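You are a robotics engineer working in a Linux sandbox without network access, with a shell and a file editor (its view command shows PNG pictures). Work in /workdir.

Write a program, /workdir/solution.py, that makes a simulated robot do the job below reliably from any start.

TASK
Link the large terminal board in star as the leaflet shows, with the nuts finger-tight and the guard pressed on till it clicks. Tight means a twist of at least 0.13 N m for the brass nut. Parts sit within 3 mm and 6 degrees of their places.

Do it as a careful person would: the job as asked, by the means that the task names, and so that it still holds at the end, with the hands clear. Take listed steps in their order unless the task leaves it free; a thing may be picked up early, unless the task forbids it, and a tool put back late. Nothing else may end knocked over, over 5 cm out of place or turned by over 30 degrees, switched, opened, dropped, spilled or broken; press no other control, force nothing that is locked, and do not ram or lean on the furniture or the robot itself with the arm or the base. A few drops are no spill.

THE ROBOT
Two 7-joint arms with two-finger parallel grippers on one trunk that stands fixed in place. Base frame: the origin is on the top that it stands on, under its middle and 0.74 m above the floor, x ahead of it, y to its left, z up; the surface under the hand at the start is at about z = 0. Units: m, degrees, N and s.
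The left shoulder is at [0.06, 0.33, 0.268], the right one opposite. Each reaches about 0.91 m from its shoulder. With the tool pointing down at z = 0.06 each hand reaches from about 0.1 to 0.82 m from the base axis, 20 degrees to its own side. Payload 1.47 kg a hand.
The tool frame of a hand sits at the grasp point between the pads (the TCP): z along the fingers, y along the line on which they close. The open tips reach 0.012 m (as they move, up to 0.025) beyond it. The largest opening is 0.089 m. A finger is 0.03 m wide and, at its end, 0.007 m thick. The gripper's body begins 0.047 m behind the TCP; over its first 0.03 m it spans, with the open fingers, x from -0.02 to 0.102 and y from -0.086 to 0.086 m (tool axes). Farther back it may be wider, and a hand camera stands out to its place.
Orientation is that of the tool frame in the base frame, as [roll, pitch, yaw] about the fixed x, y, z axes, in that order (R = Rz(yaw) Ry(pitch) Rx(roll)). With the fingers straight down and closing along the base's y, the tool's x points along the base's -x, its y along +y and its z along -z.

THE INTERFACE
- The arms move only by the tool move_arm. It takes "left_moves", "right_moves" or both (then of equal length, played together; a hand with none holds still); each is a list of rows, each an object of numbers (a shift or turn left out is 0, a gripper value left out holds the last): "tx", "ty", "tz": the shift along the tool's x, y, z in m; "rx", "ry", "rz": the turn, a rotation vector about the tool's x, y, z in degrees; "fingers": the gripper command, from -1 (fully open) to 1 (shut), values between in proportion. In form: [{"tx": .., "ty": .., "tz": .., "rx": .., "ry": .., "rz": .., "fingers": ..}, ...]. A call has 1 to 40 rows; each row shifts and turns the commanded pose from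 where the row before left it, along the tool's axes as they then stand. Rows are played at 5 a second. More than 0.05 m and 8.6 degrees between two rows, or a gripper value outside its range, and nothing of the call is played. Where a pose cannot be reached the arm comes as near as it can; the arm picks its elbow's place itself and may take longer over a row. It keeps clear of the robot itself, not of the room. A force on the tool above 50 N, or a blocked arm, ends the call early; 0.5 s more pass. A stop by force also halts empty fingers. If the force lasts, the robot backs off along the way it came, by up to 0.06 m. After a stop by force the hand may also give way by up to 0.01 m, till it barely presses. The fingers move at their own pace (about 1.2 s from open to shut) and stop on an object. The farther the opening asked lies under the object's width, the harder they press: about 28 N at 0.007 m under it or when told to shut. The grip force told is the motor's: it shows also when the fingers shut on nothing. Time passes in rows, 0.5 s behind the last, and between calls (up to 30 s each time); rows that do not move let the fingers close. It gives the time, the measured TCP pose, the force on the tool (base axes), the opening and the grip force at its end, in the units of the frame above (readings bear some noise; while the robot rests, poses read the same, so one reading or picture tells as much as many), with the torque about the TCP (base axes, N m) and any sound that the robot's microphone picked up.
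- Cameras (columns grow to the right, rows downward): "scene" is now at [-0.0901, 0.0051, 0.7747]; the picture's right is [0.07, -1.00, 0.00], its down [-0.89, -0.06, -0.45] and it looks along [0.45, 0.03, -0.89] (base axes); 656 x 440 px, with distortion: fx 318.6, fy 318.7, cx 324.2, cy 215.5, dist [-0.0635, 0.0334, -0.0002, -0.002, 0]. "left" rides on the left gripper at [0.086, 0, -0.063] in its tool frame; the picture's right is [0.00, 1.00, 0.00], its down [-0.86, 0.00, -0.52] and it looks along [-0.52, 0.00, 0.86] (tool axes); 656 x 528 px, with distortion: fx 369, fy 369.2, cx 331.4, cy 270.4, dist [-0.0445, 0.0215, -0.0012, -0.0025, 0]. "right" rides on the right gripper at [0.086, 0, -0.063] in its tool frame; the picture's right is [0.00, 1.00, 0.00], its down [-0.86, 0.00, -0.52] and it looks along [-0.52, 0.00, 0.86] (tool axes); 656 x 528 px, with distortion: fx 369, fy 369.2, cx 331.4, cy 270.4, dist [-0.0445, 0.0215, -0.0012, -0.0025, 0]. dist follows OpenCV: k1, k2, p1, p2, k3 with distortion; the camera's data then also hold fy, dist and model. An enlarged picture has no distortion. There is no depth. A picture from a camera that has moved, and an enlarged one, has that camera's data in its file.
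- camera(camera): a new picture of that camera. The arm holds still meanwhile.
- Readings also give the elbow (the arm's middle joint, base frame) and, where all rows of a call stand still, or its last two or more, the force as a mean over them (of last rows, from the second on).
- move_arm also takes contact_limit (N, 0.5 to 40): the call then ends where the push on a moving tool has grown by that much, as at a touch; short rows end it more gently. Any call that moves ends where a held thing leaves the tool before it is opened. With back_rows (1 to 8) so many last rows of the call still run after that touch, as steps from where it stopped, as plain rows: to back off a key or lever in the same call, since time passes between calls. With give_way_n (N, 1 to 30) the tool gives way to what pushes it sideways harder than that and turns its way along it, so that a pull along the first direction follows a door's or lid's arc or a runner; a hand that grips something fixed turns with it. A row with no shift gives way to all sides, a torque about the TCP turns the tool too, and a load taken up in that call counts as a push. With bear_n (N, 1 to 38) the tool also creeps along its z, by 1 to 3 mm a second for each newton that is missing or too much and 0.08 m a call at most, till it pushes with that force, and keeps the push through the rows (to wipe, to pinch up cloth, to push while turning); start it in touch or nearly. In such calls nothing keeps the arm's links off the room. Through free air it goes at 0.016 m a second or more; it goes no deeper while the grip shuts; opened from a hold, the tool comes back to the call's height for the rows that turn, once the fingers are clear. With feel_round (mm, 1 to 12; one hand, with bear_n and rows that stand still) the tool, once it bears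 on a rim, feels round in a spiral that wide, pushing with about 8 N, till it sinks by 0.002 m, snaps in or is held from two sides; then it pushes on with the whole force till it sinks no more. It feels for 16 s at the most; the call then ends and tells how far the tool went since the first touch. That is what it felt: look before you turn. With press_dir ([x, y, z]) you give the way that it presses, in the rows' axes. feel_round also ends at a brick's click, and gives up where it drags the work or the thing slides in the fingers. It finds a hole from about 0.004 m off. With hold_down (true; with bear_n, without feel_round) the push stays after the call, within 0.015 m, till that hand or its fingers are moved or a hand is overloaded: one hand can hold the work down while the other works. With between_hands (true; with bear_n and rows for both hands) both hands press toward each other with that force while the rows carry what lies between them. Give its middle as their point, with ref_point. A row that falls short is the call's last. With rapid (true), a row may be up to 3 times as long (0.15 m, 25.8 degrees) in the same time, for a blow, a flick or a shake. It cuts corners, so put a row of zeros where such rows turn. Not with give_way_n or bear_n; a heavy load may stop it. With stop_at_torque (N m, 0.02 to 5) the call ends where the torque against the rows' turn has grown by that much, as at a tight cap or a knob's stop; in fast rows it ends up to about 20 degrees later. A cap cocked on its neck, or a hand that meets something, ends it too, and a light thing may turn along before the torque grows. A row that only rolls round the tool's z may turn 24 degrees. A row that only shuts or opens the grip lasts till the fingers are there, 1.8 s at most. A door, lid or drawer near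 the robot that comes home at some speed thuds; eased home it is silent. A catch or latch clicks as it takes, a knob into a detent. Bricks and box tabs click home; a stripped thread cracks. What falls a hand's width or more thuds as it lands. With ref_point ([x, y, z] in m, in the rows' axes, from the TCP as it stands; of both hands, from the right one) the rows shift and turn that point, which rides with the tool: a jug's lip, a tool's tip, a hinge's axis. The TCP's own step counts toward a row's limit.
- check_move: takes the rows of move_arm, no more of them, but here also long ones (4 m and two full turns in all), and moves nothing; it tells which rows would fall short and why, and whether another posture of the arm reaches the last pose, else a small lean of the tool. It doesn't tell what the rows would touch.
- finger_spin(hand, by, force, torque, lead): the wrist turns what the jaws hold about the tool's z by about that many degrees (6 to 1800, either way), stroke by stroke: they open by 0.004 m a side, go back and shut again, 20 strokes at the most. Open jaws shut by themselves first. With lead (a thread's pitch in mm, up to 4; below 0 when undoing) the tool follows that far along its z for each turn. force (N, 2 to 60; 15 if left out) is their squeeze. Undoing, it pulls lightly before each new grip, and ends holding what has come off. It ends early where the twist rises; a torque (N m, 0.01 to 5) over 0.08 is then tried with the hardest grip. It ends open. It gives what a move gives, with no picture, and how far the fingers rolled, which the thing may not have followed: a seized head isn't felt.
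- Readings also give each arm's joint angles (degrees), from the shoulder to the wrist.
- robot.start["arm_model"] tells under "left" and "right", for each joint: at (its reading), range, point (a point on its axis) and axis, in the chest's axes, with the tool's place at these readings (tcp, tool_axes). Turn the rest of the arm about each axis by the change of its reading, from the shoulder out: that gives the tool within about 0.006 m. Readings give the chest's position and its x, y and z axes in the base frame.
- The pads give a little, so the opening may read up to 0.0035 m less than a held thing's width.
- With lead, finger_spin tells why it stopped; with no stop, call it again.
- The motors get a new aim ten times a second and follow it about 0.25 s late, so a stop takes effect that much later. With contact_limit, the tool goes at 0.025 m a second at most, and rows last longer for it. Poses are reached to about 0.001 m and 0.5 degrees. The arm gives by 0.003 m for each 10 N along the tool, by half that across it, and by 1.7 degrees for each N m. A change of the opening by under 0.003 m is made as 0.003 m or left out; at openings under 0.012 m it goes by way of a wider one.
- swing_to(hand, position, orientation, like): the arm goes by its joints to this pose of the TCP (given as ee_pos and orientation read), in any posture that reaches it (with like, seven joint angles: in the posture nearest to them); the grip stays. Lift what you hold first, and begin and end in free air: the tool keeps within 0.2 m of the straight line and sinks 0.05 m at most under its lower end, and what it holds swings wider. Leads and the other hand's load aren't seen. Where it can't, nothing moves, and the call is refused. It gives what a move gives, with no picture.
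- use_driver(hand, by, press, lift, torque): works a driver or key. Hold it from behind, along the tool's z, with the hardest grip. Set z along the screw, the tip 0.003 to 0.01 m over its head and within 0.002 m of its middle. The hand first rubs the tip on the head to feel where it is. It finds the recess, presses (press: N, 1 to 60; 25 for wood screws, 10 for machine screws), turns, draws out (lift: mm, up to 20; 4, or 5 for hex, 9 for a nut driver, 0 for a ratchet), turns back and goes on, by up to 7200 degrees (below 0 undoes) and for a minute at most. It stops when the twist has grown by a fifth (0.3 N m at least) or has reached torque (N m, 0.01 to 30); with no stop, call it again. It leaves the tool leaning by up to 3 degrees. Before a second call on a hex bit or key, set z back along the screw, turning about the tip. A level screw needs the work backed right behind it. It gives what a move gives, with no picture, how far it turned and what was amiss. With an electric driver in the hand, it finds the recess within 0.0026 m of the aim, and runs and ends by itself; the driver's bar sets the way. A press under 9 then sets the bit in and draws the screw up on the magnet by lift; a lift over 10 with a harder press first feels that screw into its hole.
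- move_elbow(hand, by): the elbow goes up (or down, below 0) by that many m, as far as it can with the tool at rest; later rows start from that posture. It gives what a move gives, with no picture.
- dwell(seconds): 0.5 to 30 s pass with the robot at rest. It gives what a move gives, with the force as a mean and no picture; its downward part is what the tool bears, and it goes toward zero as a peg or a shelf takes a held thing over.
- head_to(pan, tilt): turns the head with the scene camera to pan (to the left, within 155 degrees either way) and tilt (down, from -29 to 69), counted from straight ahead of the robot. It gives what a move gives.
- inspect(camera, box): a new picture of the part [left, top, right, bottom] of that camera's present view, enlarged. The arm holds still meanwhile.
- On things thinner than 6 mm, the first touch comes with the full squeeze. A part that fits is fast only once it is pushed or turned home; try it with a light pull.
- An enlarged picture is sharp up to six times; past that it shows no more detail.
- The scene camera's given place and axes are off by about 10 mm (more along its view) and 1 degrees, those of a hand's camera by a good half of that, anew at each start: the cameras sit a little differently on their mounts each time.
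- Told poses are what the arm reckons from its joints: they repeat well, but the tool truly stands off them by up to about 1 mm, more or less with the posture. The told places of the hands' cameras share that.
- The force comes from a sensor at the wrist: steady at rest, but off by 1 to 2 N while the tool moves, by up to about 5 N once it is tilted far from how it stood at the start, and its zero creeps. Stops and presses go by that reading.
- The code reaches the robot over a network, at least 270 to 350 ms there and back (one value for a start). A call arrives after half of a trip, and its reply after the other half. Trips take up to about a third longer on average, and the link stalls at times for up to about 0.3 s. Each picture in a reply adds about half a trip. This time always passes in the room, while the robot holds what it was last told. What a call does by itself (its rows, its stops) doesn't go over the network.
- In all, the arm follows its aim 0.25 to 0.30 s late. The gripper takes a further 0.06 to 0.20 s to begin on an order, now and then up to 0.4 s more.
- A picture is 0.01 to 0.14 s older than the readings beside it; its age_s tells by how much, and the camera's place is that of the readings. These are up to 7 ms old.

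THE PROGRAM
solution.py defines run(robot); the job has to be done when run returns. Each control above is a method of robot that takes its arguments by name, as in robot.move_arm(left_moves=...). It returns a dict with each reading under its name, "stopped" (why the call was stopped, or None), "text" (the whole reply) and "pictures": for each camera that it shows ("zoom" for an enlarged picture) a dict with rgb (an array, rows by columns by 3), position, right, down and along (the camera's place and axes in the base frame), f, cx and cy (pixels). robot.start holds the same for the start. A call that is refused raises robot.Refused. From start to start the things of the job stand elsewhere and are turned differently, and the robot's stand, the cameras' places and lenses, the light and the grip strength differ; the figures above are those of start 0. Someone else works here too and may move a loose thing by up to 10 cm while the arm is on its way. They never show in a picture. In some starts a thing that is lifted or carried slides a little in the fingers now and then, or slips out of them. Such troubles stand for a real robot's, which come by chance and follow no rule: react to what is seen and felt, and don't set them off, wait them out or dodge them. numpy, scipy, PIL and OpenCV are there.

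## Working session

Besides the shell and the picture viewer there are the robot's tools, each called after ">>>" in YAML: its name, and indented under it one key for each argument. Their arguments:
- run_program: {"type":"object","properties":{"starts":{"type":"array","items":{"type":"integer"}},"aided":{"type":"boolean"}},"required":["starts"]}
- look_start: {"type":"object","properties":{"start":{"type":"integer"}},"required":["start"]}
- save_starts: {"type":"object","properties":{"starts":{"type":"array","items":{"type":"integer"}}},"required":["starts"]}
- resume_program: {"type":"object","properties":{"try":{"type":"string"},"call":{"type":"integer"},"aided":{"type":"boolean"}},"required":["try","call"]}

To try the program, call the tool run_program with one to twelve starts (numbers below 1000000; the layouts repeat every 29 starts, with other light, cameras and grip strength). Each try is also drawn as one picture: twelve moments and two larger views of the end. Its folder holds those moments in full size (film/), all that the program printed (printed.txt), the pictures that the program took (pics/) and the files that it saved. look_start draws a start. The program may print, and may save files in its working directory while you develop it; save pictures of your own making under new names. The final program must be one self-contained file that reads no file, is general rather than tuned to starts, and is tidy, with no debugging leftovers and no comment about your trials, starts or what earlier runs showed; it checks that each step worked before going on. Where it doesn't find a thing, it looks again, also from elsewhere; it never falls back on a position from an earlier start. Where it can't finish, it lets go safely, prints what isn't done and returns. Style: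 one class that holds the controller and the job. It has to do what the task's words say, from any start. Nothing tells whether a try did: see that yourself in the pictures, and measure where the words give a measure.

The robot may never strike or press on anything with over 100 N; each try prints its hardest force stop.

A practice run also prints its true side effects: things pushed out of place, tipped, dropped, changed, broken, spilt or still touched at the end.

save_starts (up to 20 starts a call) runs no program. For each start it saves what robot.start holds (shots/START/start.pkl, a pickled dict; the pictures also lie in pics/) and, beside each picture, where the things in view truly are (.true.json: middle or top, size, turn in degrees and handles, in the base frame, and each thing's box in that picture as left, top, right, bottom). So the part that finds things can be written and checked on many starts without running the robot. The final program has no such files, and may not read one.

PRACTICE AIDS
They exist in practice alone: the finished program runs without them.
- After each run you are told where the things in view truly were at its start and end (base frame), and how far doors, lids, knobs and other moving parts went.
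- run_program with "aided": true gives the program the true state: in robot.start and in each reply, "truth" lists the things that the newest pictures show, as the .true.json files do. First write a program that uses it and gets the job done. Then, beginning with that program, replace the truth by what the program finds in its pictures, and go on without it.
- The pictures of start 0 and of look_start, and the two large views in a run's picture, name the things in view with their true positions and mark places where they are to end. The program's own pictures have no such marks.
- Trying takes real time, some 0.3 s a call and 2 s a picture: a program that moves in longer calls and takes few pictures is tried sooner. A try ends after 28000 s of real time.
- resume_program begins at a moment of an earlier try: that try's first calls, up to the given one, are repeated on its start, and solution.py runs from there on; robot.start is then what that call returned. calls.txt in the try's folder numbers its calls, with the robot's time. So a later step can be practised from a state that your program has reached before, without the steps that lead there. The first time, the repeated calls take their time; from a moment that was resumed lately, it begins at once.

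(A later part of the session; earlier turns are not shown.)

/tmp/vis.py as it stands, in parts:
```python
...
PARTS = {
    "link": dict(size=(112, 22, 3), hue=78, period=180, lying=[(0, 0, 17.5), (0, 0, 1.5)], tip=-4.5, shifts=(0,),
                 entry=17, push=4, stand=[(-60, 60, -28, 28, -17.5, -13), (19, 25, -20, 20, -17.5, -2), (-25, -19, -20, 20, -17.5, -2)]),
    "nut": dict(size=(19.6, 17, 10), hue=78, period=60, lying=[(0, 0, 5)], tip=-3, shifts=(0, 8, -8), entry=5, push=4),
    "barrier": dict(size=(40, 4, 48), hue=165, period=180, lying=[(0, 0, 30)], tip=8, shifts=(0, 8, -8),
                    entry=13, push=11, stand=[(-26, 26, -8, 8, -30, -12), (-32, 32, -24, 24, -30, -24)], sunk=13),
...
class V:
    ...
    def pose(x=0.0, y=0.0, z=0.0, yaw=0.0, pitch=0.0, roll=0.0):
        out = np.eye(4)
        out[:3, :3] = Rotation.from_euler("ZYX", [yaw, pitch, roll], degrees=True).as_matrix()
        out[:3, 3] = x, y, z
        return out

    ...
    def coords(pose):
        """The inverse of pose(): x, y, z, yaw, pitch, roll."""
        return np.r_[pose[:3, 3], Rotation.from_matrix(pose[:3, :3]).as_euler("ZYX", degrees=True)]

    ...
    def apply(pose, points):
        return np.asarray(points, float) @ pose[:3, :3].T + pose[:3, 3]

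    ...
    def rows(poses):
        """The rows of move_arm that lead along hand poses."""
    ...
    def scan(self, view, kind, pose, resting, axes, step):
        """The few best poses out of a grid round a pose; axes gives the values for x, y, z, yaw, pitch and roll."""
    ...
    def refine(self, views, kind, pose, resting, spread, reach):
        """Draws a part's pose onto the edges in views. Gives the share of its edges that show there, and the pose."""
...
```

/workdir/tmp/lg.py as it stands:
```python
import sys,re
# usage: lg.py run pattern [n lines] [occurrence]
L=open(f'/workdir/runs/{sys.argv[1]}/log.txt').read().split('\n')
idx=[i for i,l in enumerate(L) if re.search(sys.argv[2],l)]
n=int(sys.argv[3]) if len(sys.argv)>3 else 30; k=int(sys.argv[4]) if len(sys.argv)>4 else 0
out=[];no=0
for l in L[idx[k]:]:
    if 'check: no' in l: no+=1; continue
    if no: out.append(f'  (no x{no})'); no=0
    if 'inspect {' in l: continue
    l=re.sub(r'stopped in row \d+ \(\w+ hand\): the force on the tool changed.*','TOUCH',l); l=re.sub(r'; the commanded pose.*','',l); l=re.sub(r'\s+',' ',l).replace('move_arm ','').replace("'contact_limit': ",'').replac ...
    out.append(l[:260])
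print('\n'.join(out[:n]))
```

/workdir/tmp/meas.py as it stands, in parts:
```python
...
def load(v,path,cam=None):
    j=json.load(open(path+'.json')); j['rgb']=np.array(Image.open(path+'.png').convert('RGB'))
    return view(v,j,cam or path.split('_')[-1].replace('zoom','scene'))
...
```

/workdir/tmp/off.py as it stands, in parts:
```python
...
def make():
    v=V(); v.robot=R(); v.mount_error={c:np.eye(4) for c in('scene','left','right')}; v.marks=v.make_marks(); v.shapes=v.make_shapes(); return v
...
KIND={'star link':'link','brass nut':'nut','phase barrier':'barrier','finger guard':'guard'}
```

```bash
cd /workdir && python3 tmp/lg.py 013_start2 '> insert nut' 19 0 | cut -c1-330; grep -h -c finger_spin runs/013_*/log.txt | tr '\n' ' '; grep -h finger_spin runs/013_*/log.txt runs/012*/log.txt | sed -E 's/.*g([0-9.]+) /g\1 /' | sed -E 's/[0-9]+\.[0-9]+/#/g' | sort | uniq -c | sort -rn | head; python3 tmp/lg.py 013_start2 '> press_home guard' 14 0 | cut -c1-260;  grep -h '< sits' runs/01[23]_*/log.txt | sed 's/  */ /g' | sort -k3,3 -k5,5 | awk '{print $3,$5,$6,$7,$8,$9,$10,$11}' | tr '\n' ';' | cut -c1-2500
```

```text
> insert nut [ -8. -0.2 -22.1 -0.2 0.1 0.2] [ 22.5 45. 61. 120. 0. 0. ]
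 #88 pic 'left'}
< fix_board = None board [ 260.3 -100.5 0.2 0.1 0. 0. ] mount [ 1.4 -0.2 3.1 0. -0. 0.3] (0.0s)
< find_hold nut = [ -8.4 0. -21.9 0. 0.6 -0.2] was [ -8. -0.2 -22.1 -0.2 0.1 0.2] err [-0.3 -0.2 -0.3] yaw 0.2 tilt 1 (0.8s)
 #90 t158 l [2] {8} [279.3 -48.5 94.2 120.2 -0.7 0.5] F [-0.2 -0.1 0.1] g16.7 
 #91 t160 l [3] {4} [278.3 -47.9 82.8 120.2 -0.4 0.1] F [ 0.3 -0.5 0.5] g16.7 ["TOUCH
< insert = True (0.9s)
 #92 t162 l [1] [278.3 -47.9 82.7 120.1 -0.4 0.1] F [-0.2 -0.2 0.2] g26.5 
> screw_down [ 22.5 45. 61. 120. 0. 0. ]
 #93 t163 l [1] {5} [282.8 -55.5 84.2 120.2 -0.4 0.1] F [-0.1 -0.1 0.1] g26.5 
 #94 t227 finger_spin l [1080] {'lead': 1.5, 'torque': 0.2} [281.8 -55.2 79.9 -60.7 -0.2 0.9] F [0.1 0. 0. ] g26.5 ['fingers rolled: 1080.0', 'strokes: 7']
 #95 t288 finger_spin l [1080] {'lead': 1.5, 'torque': 0.2} [281.7 -54.8 76.7 -81.7 -0.2 1.3] F [-0.1 0. 0. ] g26.5 ['fingers rolled: 920.0', 'strokes: 6']
 #96 t314 finger_spin l [1080] {'lead': 1.5, 'torque': 0.2} [281.5 -55.3 75.9 -15.5 -1.3 0.6] F [ 0. 0.1 -0.2] g26.5 ['fingers rolled: 131.0', 'strokes: 3', 'stopped: the twist at the wrist rose to the torque asked for']
< screw_down = True (0.1s)
 #97 t315 l [3] [282. -55.2 150. -15.5 -1.4 0.6] F [ 0. -0.2 -0.2] g26.5 
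 #98 t317 l [1] [282. -55.3 149.9 -15.5 -1.3 0.6] F [ 0. -0.3 -0.2] g88.4 
 #99 pic 'left'}
< fix_board = None board [ 260. -100.8 -0. 0.1 0. 0. ] mount [ 1.4 -0.2 3.1 0. -0. 0.3] (0.0s)
< sits nut = [0.90, [ 0.5 0. -0.4 43.8 0.3 -0. ]] (0.2s)
0 9 9 9 9 9 3 9 9 9      32 g# ['fingers rolled: #', 'strokes: 7']
     24 g# ['fingers rolled: #', 'strokes: 6']
     19 g# ['fingers rolled: #', 'strokes: 4', 'stopped: the twist at the wrist rose to the torque asked for']
      5 g# ['fingers rolled: #', 'strokes: 3', 'stopped: the twist at the wrist rose to the torque asked for']
      4 g# ['fingers rolled: #', 'strokes: 2', 'stopped: the twist at the wrist rose to the torque asked for']
barrier [0.76, [ 1. -0.2 1.6 0.2 -0.5;barrier [0.81, [ 1. -0.3 1.1 0.7 -0.4;barrier [0.84, [-0.1 -0. 0.3 0.4 0.1 0.;barrier [0.85, [ 0.5 -0.3 1.1 0. -0.4;barrier [0.85, [-0.1 -0.2 0.4 0.7 0.1 0.1]];barrier [0.89, [ 0.1 -0.4 0.4 0. -0.2;barrier [0.89, [ 0.6 -0.3 1. 0.2 0.;barrier [0.93, [ 0.1 -0.1 0.7 0. -0.2;barrier [0.93, [ 0.4 -0.1 0.3 -0.4 -0.1;barrier [0.94, [ 0.2 -0.1 0.6 0. -0.3;guard [0.70, [ 0.3 0.1 1.7 -0.5 -0.4;guard [0.77, [ 0.5 0.1 1.4 0.3 -0.3;guard [0.77, [ 0.7 0. 2.7 0.1 -1.7;link [0.65, [-0.2 -0.2 2.1 -0. 1.6 -0.4]];link [0.65, [-0.5 -0.7 3. -0.1 1.9 0.2]];link [0.66, [-0.4 -0.5 2.5 -0. 1.6 -0.6]];link [0.67, [-1. -0.4 3.1 0.1 1.9 -0.3]];link [0.68, [-0.2 0.6 2.1 -0. 1.3 0.2]];link [0.68, [-1. -0.4 3. -0.2 1.9 -0.2]];link [0.70, [-0.3 -0.2 1.9 0.2 1. 0.5]];link [0.70, [-0.3 0.3 1.5 0. 1.4 -1.;link [0.71, [-0.6 -0.2 2.2 0. 1.6 -0.4]];nut [0.80, [-0.3 0.7 -1. 0.8 -0.2 0.2]];nut [0.80, [-0.6 0.1 -0.7 2. -0.2 0.4]];nut [0.82, [-0.3 0.5 -0.9 5.7 0.3 0.1]];nut [0.83, [ -0.3 0.4 -0.7 -10.4 -0.;nut [0.83, [-0.2 0.3 -0.3 42.9 0.3 -0.3]];nut [0.83, [-0.2 0.3 -0.4 42.6 0.3 -0.4]];nut [0.83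, [-0.2 0.3 -0.4 43.5 0.3 -0.5]];nut [0.83, [-0.3 0.2 -0.2 43.5 0.4 -0.3]];nut [0.84, [-0.2 0.2 -0.4 44.3 0.2 -0.3]];nut [0.84, [-0.3 0.3 -0.4 43.4 0.3 -0.5]];nut [0.84, [-0.3 0.3 -0.6 44.3 -0. -0.4]];nut [0.85, [-0.2 0.2 -0.4 42.3 0.2 -0.2]];nut [0.85, [-0.2 0.3 -0.4 46.7 0.4 -0.5]];nut [0.86, [-0.2 0.2 -0.3 44.1 0.3 -0.4]];nut [0.87, [-0.5 -0.2 -0.5 -7.3 -0.4 -0.5]];nut [0.88, [-0.3 0.1 -0.1 4. -0.3 -0.3]];nut [0.90, [ 0.5 -0. -0.5 45.5 0.3;nut [0.90, [ 0.5 0. -0.4 43.8 0.3;nut [0.93, [-0.1 0.2 -0.2 43.1 0.1 -0.4]];nut [0.93, [-0.4 0.1 -0.3 29.2 -0.2 -0.4]];nut [0.94, [ 0.5 0. -0.4 43.5 0.3;nut [0.95, [ 0.4 0.1 -0.3 45.3 0.3;nut [0.95, [ 0.6 -0.1 -0.5 45.6 0.4;nut [0.95, [-0.1 0.3 -0.2 22.2 0.3 -0.3]];nut [0.95, [-0.2 0.2 -0.2 43. 0.1 -0.5]];Traceback (most recent call last):
  File "/workdir/tmp/lg.py", line 7, in <module>
    for l in L[idx[k]:]:
               ~~~^^^
IndexError: list index out of range
```

```bash
cd /workdir && cat > tmp/t8.py <<'EOF'
exec(open('/workdir/tmp/off.py').read())
import glob
v=make(); rows=[]
for f in sorted(glob.glob('runs/01[34]_*/hold_*.pkl')):
    d=pickle.load(open(f,'rb')); v.mount_error=d['mount']; kind=d['kind']; vw=d['view']; vw['rgb']=np.float32(vw['rgb']); vw.pop('features',None)
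    h=v.coords(d['hold']); exp=d['hand']@v.pose(h[0],0,h[2],0,h[4])
    T=[t for t in d['truth'] if KIND.get(t['name'])==kind]
    if not T: continue
    t=min(T,key=lambda t:np.linalg.norm(np.array(t['centre'])*1000-exp[:3,3])); tr=v.apply(np.linalg.inv(exp),np.array(t['centre'])*1000)
    sp=(0.6,0.6,0.6,0.3,0.6,0.3); side=[-0.6,0,0.6]
    A=v.refine([vw],kind,exp,False,sp,0.6)
    B=max((v.refine([vw],kind,s,False,sp,0.5) for s in v.scan(vw,kind,exp,False,([0],side,np.arange(-16,3,0.5),[0],[0],[0]),0.5)),key=lambda f:f[0])
    C=max((v.refine([vw],kind,s,False,(2,0.6,2,0.3,3,0.3),0.5) for s in v.scan(vw,kind,exp,False,(np.arange(-4,4.1,.5),side,np.arange(-14,3,0.5),[0],np.arange(-9,10,1.5),[0]),0.5)),key=lambda f:f[0])
    rel=lambda F:v.coords(np.linalg.inv(exp)@F[1])[[0,2,4]]
    rows.append((f[5:],kind,tr,t['tilt'],A[0],B[0],C[0],rel(A),rel(B),rel(C)))
pickle.dump(rows,open('tmp/holdfit.pkl','wb'))
for kind in PARTS:
    R=[r for r in rows if r[1]==kind]; a=np.array([r[4] for r in R]); print(kind,len(R),'prior share pct',np.percentile(a,[0,5,25,50,100]).round(2))
    for r in R:
        if max(r[5],r[6])-r[4]>0.07 or abs(r[2][[0,2]]).max()>2.5 or r[3]>3: print('  ',r[0][:-4],'true',r[2][[0,2]].round(1),r[3],'%.2f %.2f %.2f'%r[4:7],r[8].round(1),r[9].round(1))
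EOF
timeout 570 python3 tmp/t8.py
```

```text
link 20 prior share pct [0.75 0.79 0.81 0.84 0.89]
nut 58 prior share pct [0.3  0.62 0.67 0.71 0.84]
   013_start8/hold_146 true [ 0.2 -0.3] 0 0.30 0.81 0.81 [ 1.4  0.1 -0.6] [ 1.5 -0.1 -0.8]
   014_start56/hold_85 true [-0.3  0.9] 0 0.37 0.64 0.64 [ 0.8  0.5 -0.2] [ 1.   0.3 -0.2]
barrier 35 prior share pct [0.52 0.53 0.59 0.62 0.71]
   013_start8/hold_210 true [ 2. -3.] 1 0.61 0.65 0.65 [ 0.5 -2.4  0.3] [ 0.6 -2.4  0.3]
   014_start10/hold_174 true [ 3.9 -3. ] 7 0.52 0.52 0.57 [-0.5  0.1 -0.9] [ 3.  -3.5  7. ]
   014_start10/hold_180 true [ 5.7 -5.9] 11 0.64 0.64 0.64 [-0.1  0.5 -0.6] [-0.1  0.5 -0.6]
   014_start5/hold_165 true [0. 0.] 1 0.57 0.68 0.68 [ 1.  -0.4 -0.4] [ 1.1 -0.5 -0.4]
   014_start57/hold_198 true [-0.3  0.3] 1 0.62 0.63 0.74 [ 0.3  0.9 -0.6] [6.1 1.9 8.8]
guard 18 prior share pct [0.08 0.11 0.32 0.43 0.64]
   013_start25/hold_223 true [1.7 0.3] 0 0.54 0.62 0.62 [ 1.2  0.5 -0.2] [ 1.3  0.5 -0.2]
   013_start8/hold_243 true [-5.8 -8.4] 44 0.16 0.24 0.30 [-0.4  2.5  0.2] [ 4.4 -2.2 -3.3]
   013_start8/hold_247 true [-3.6 -7.6] 33 0.13 0.18 0.21 [-0.1 -9.3 -0.2] [-3.8  0.  -3.6]
   013_start8/hold_251 true [-5.3 -5.3] 29 0.08 0.14 0.15 [ -0.3 -16.    0.2] [-3.6  2.1  7.1]
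   013_start8/hold_255 true [-6.5 -4.1] 32 0.12 0.19 0.24 [  0.3 -11.   -0.9] [ -1.8 -14.5   8.5]
   014_start10/hold_197 true [2.6 0.3] 0 0.37 0.39 0.40 [ 0.4  3.3 -1.4] [0.5 0.9 1.9]
   014_start3/hold_185 true [1.1 0.2] 0 0.40 0.63 0.62 [ 0.1 -0.2  0.1] [ 0.1 -0.1  0.1]
   014_start37/hold_204 true [-0.4 -1.6] 0 0.35 0.64 0.64 [-0.7 -2.5 -0.3] [-0.7 -2.5 -0.3]
   014_start5/hold_182 true [ 0.  -6.6] 0 0.32 0.59 0.62 [-0.2 -8.3  1.2] [-0.6 -7.4 -1.5]
   014_start56/hold_620 true [0.4 0.5] 0 0.46 0.54 0.51 [ 0.5  0.1 -0.5] [ 2.1 -0.3  0.1]
   014_start6/hold_202 true [-0.4  0. ] 0 0.32 0.45 0.55 [ 0.6 -1.9  0.1] [ 0.5 -1.2  1.3]
   014_start7/hold_197 true [-1.1  0.4] 0 0.45 0.60 0.59 [-0.8 -1.2  1.1] [-1.1 -0.8 -1.3]
```

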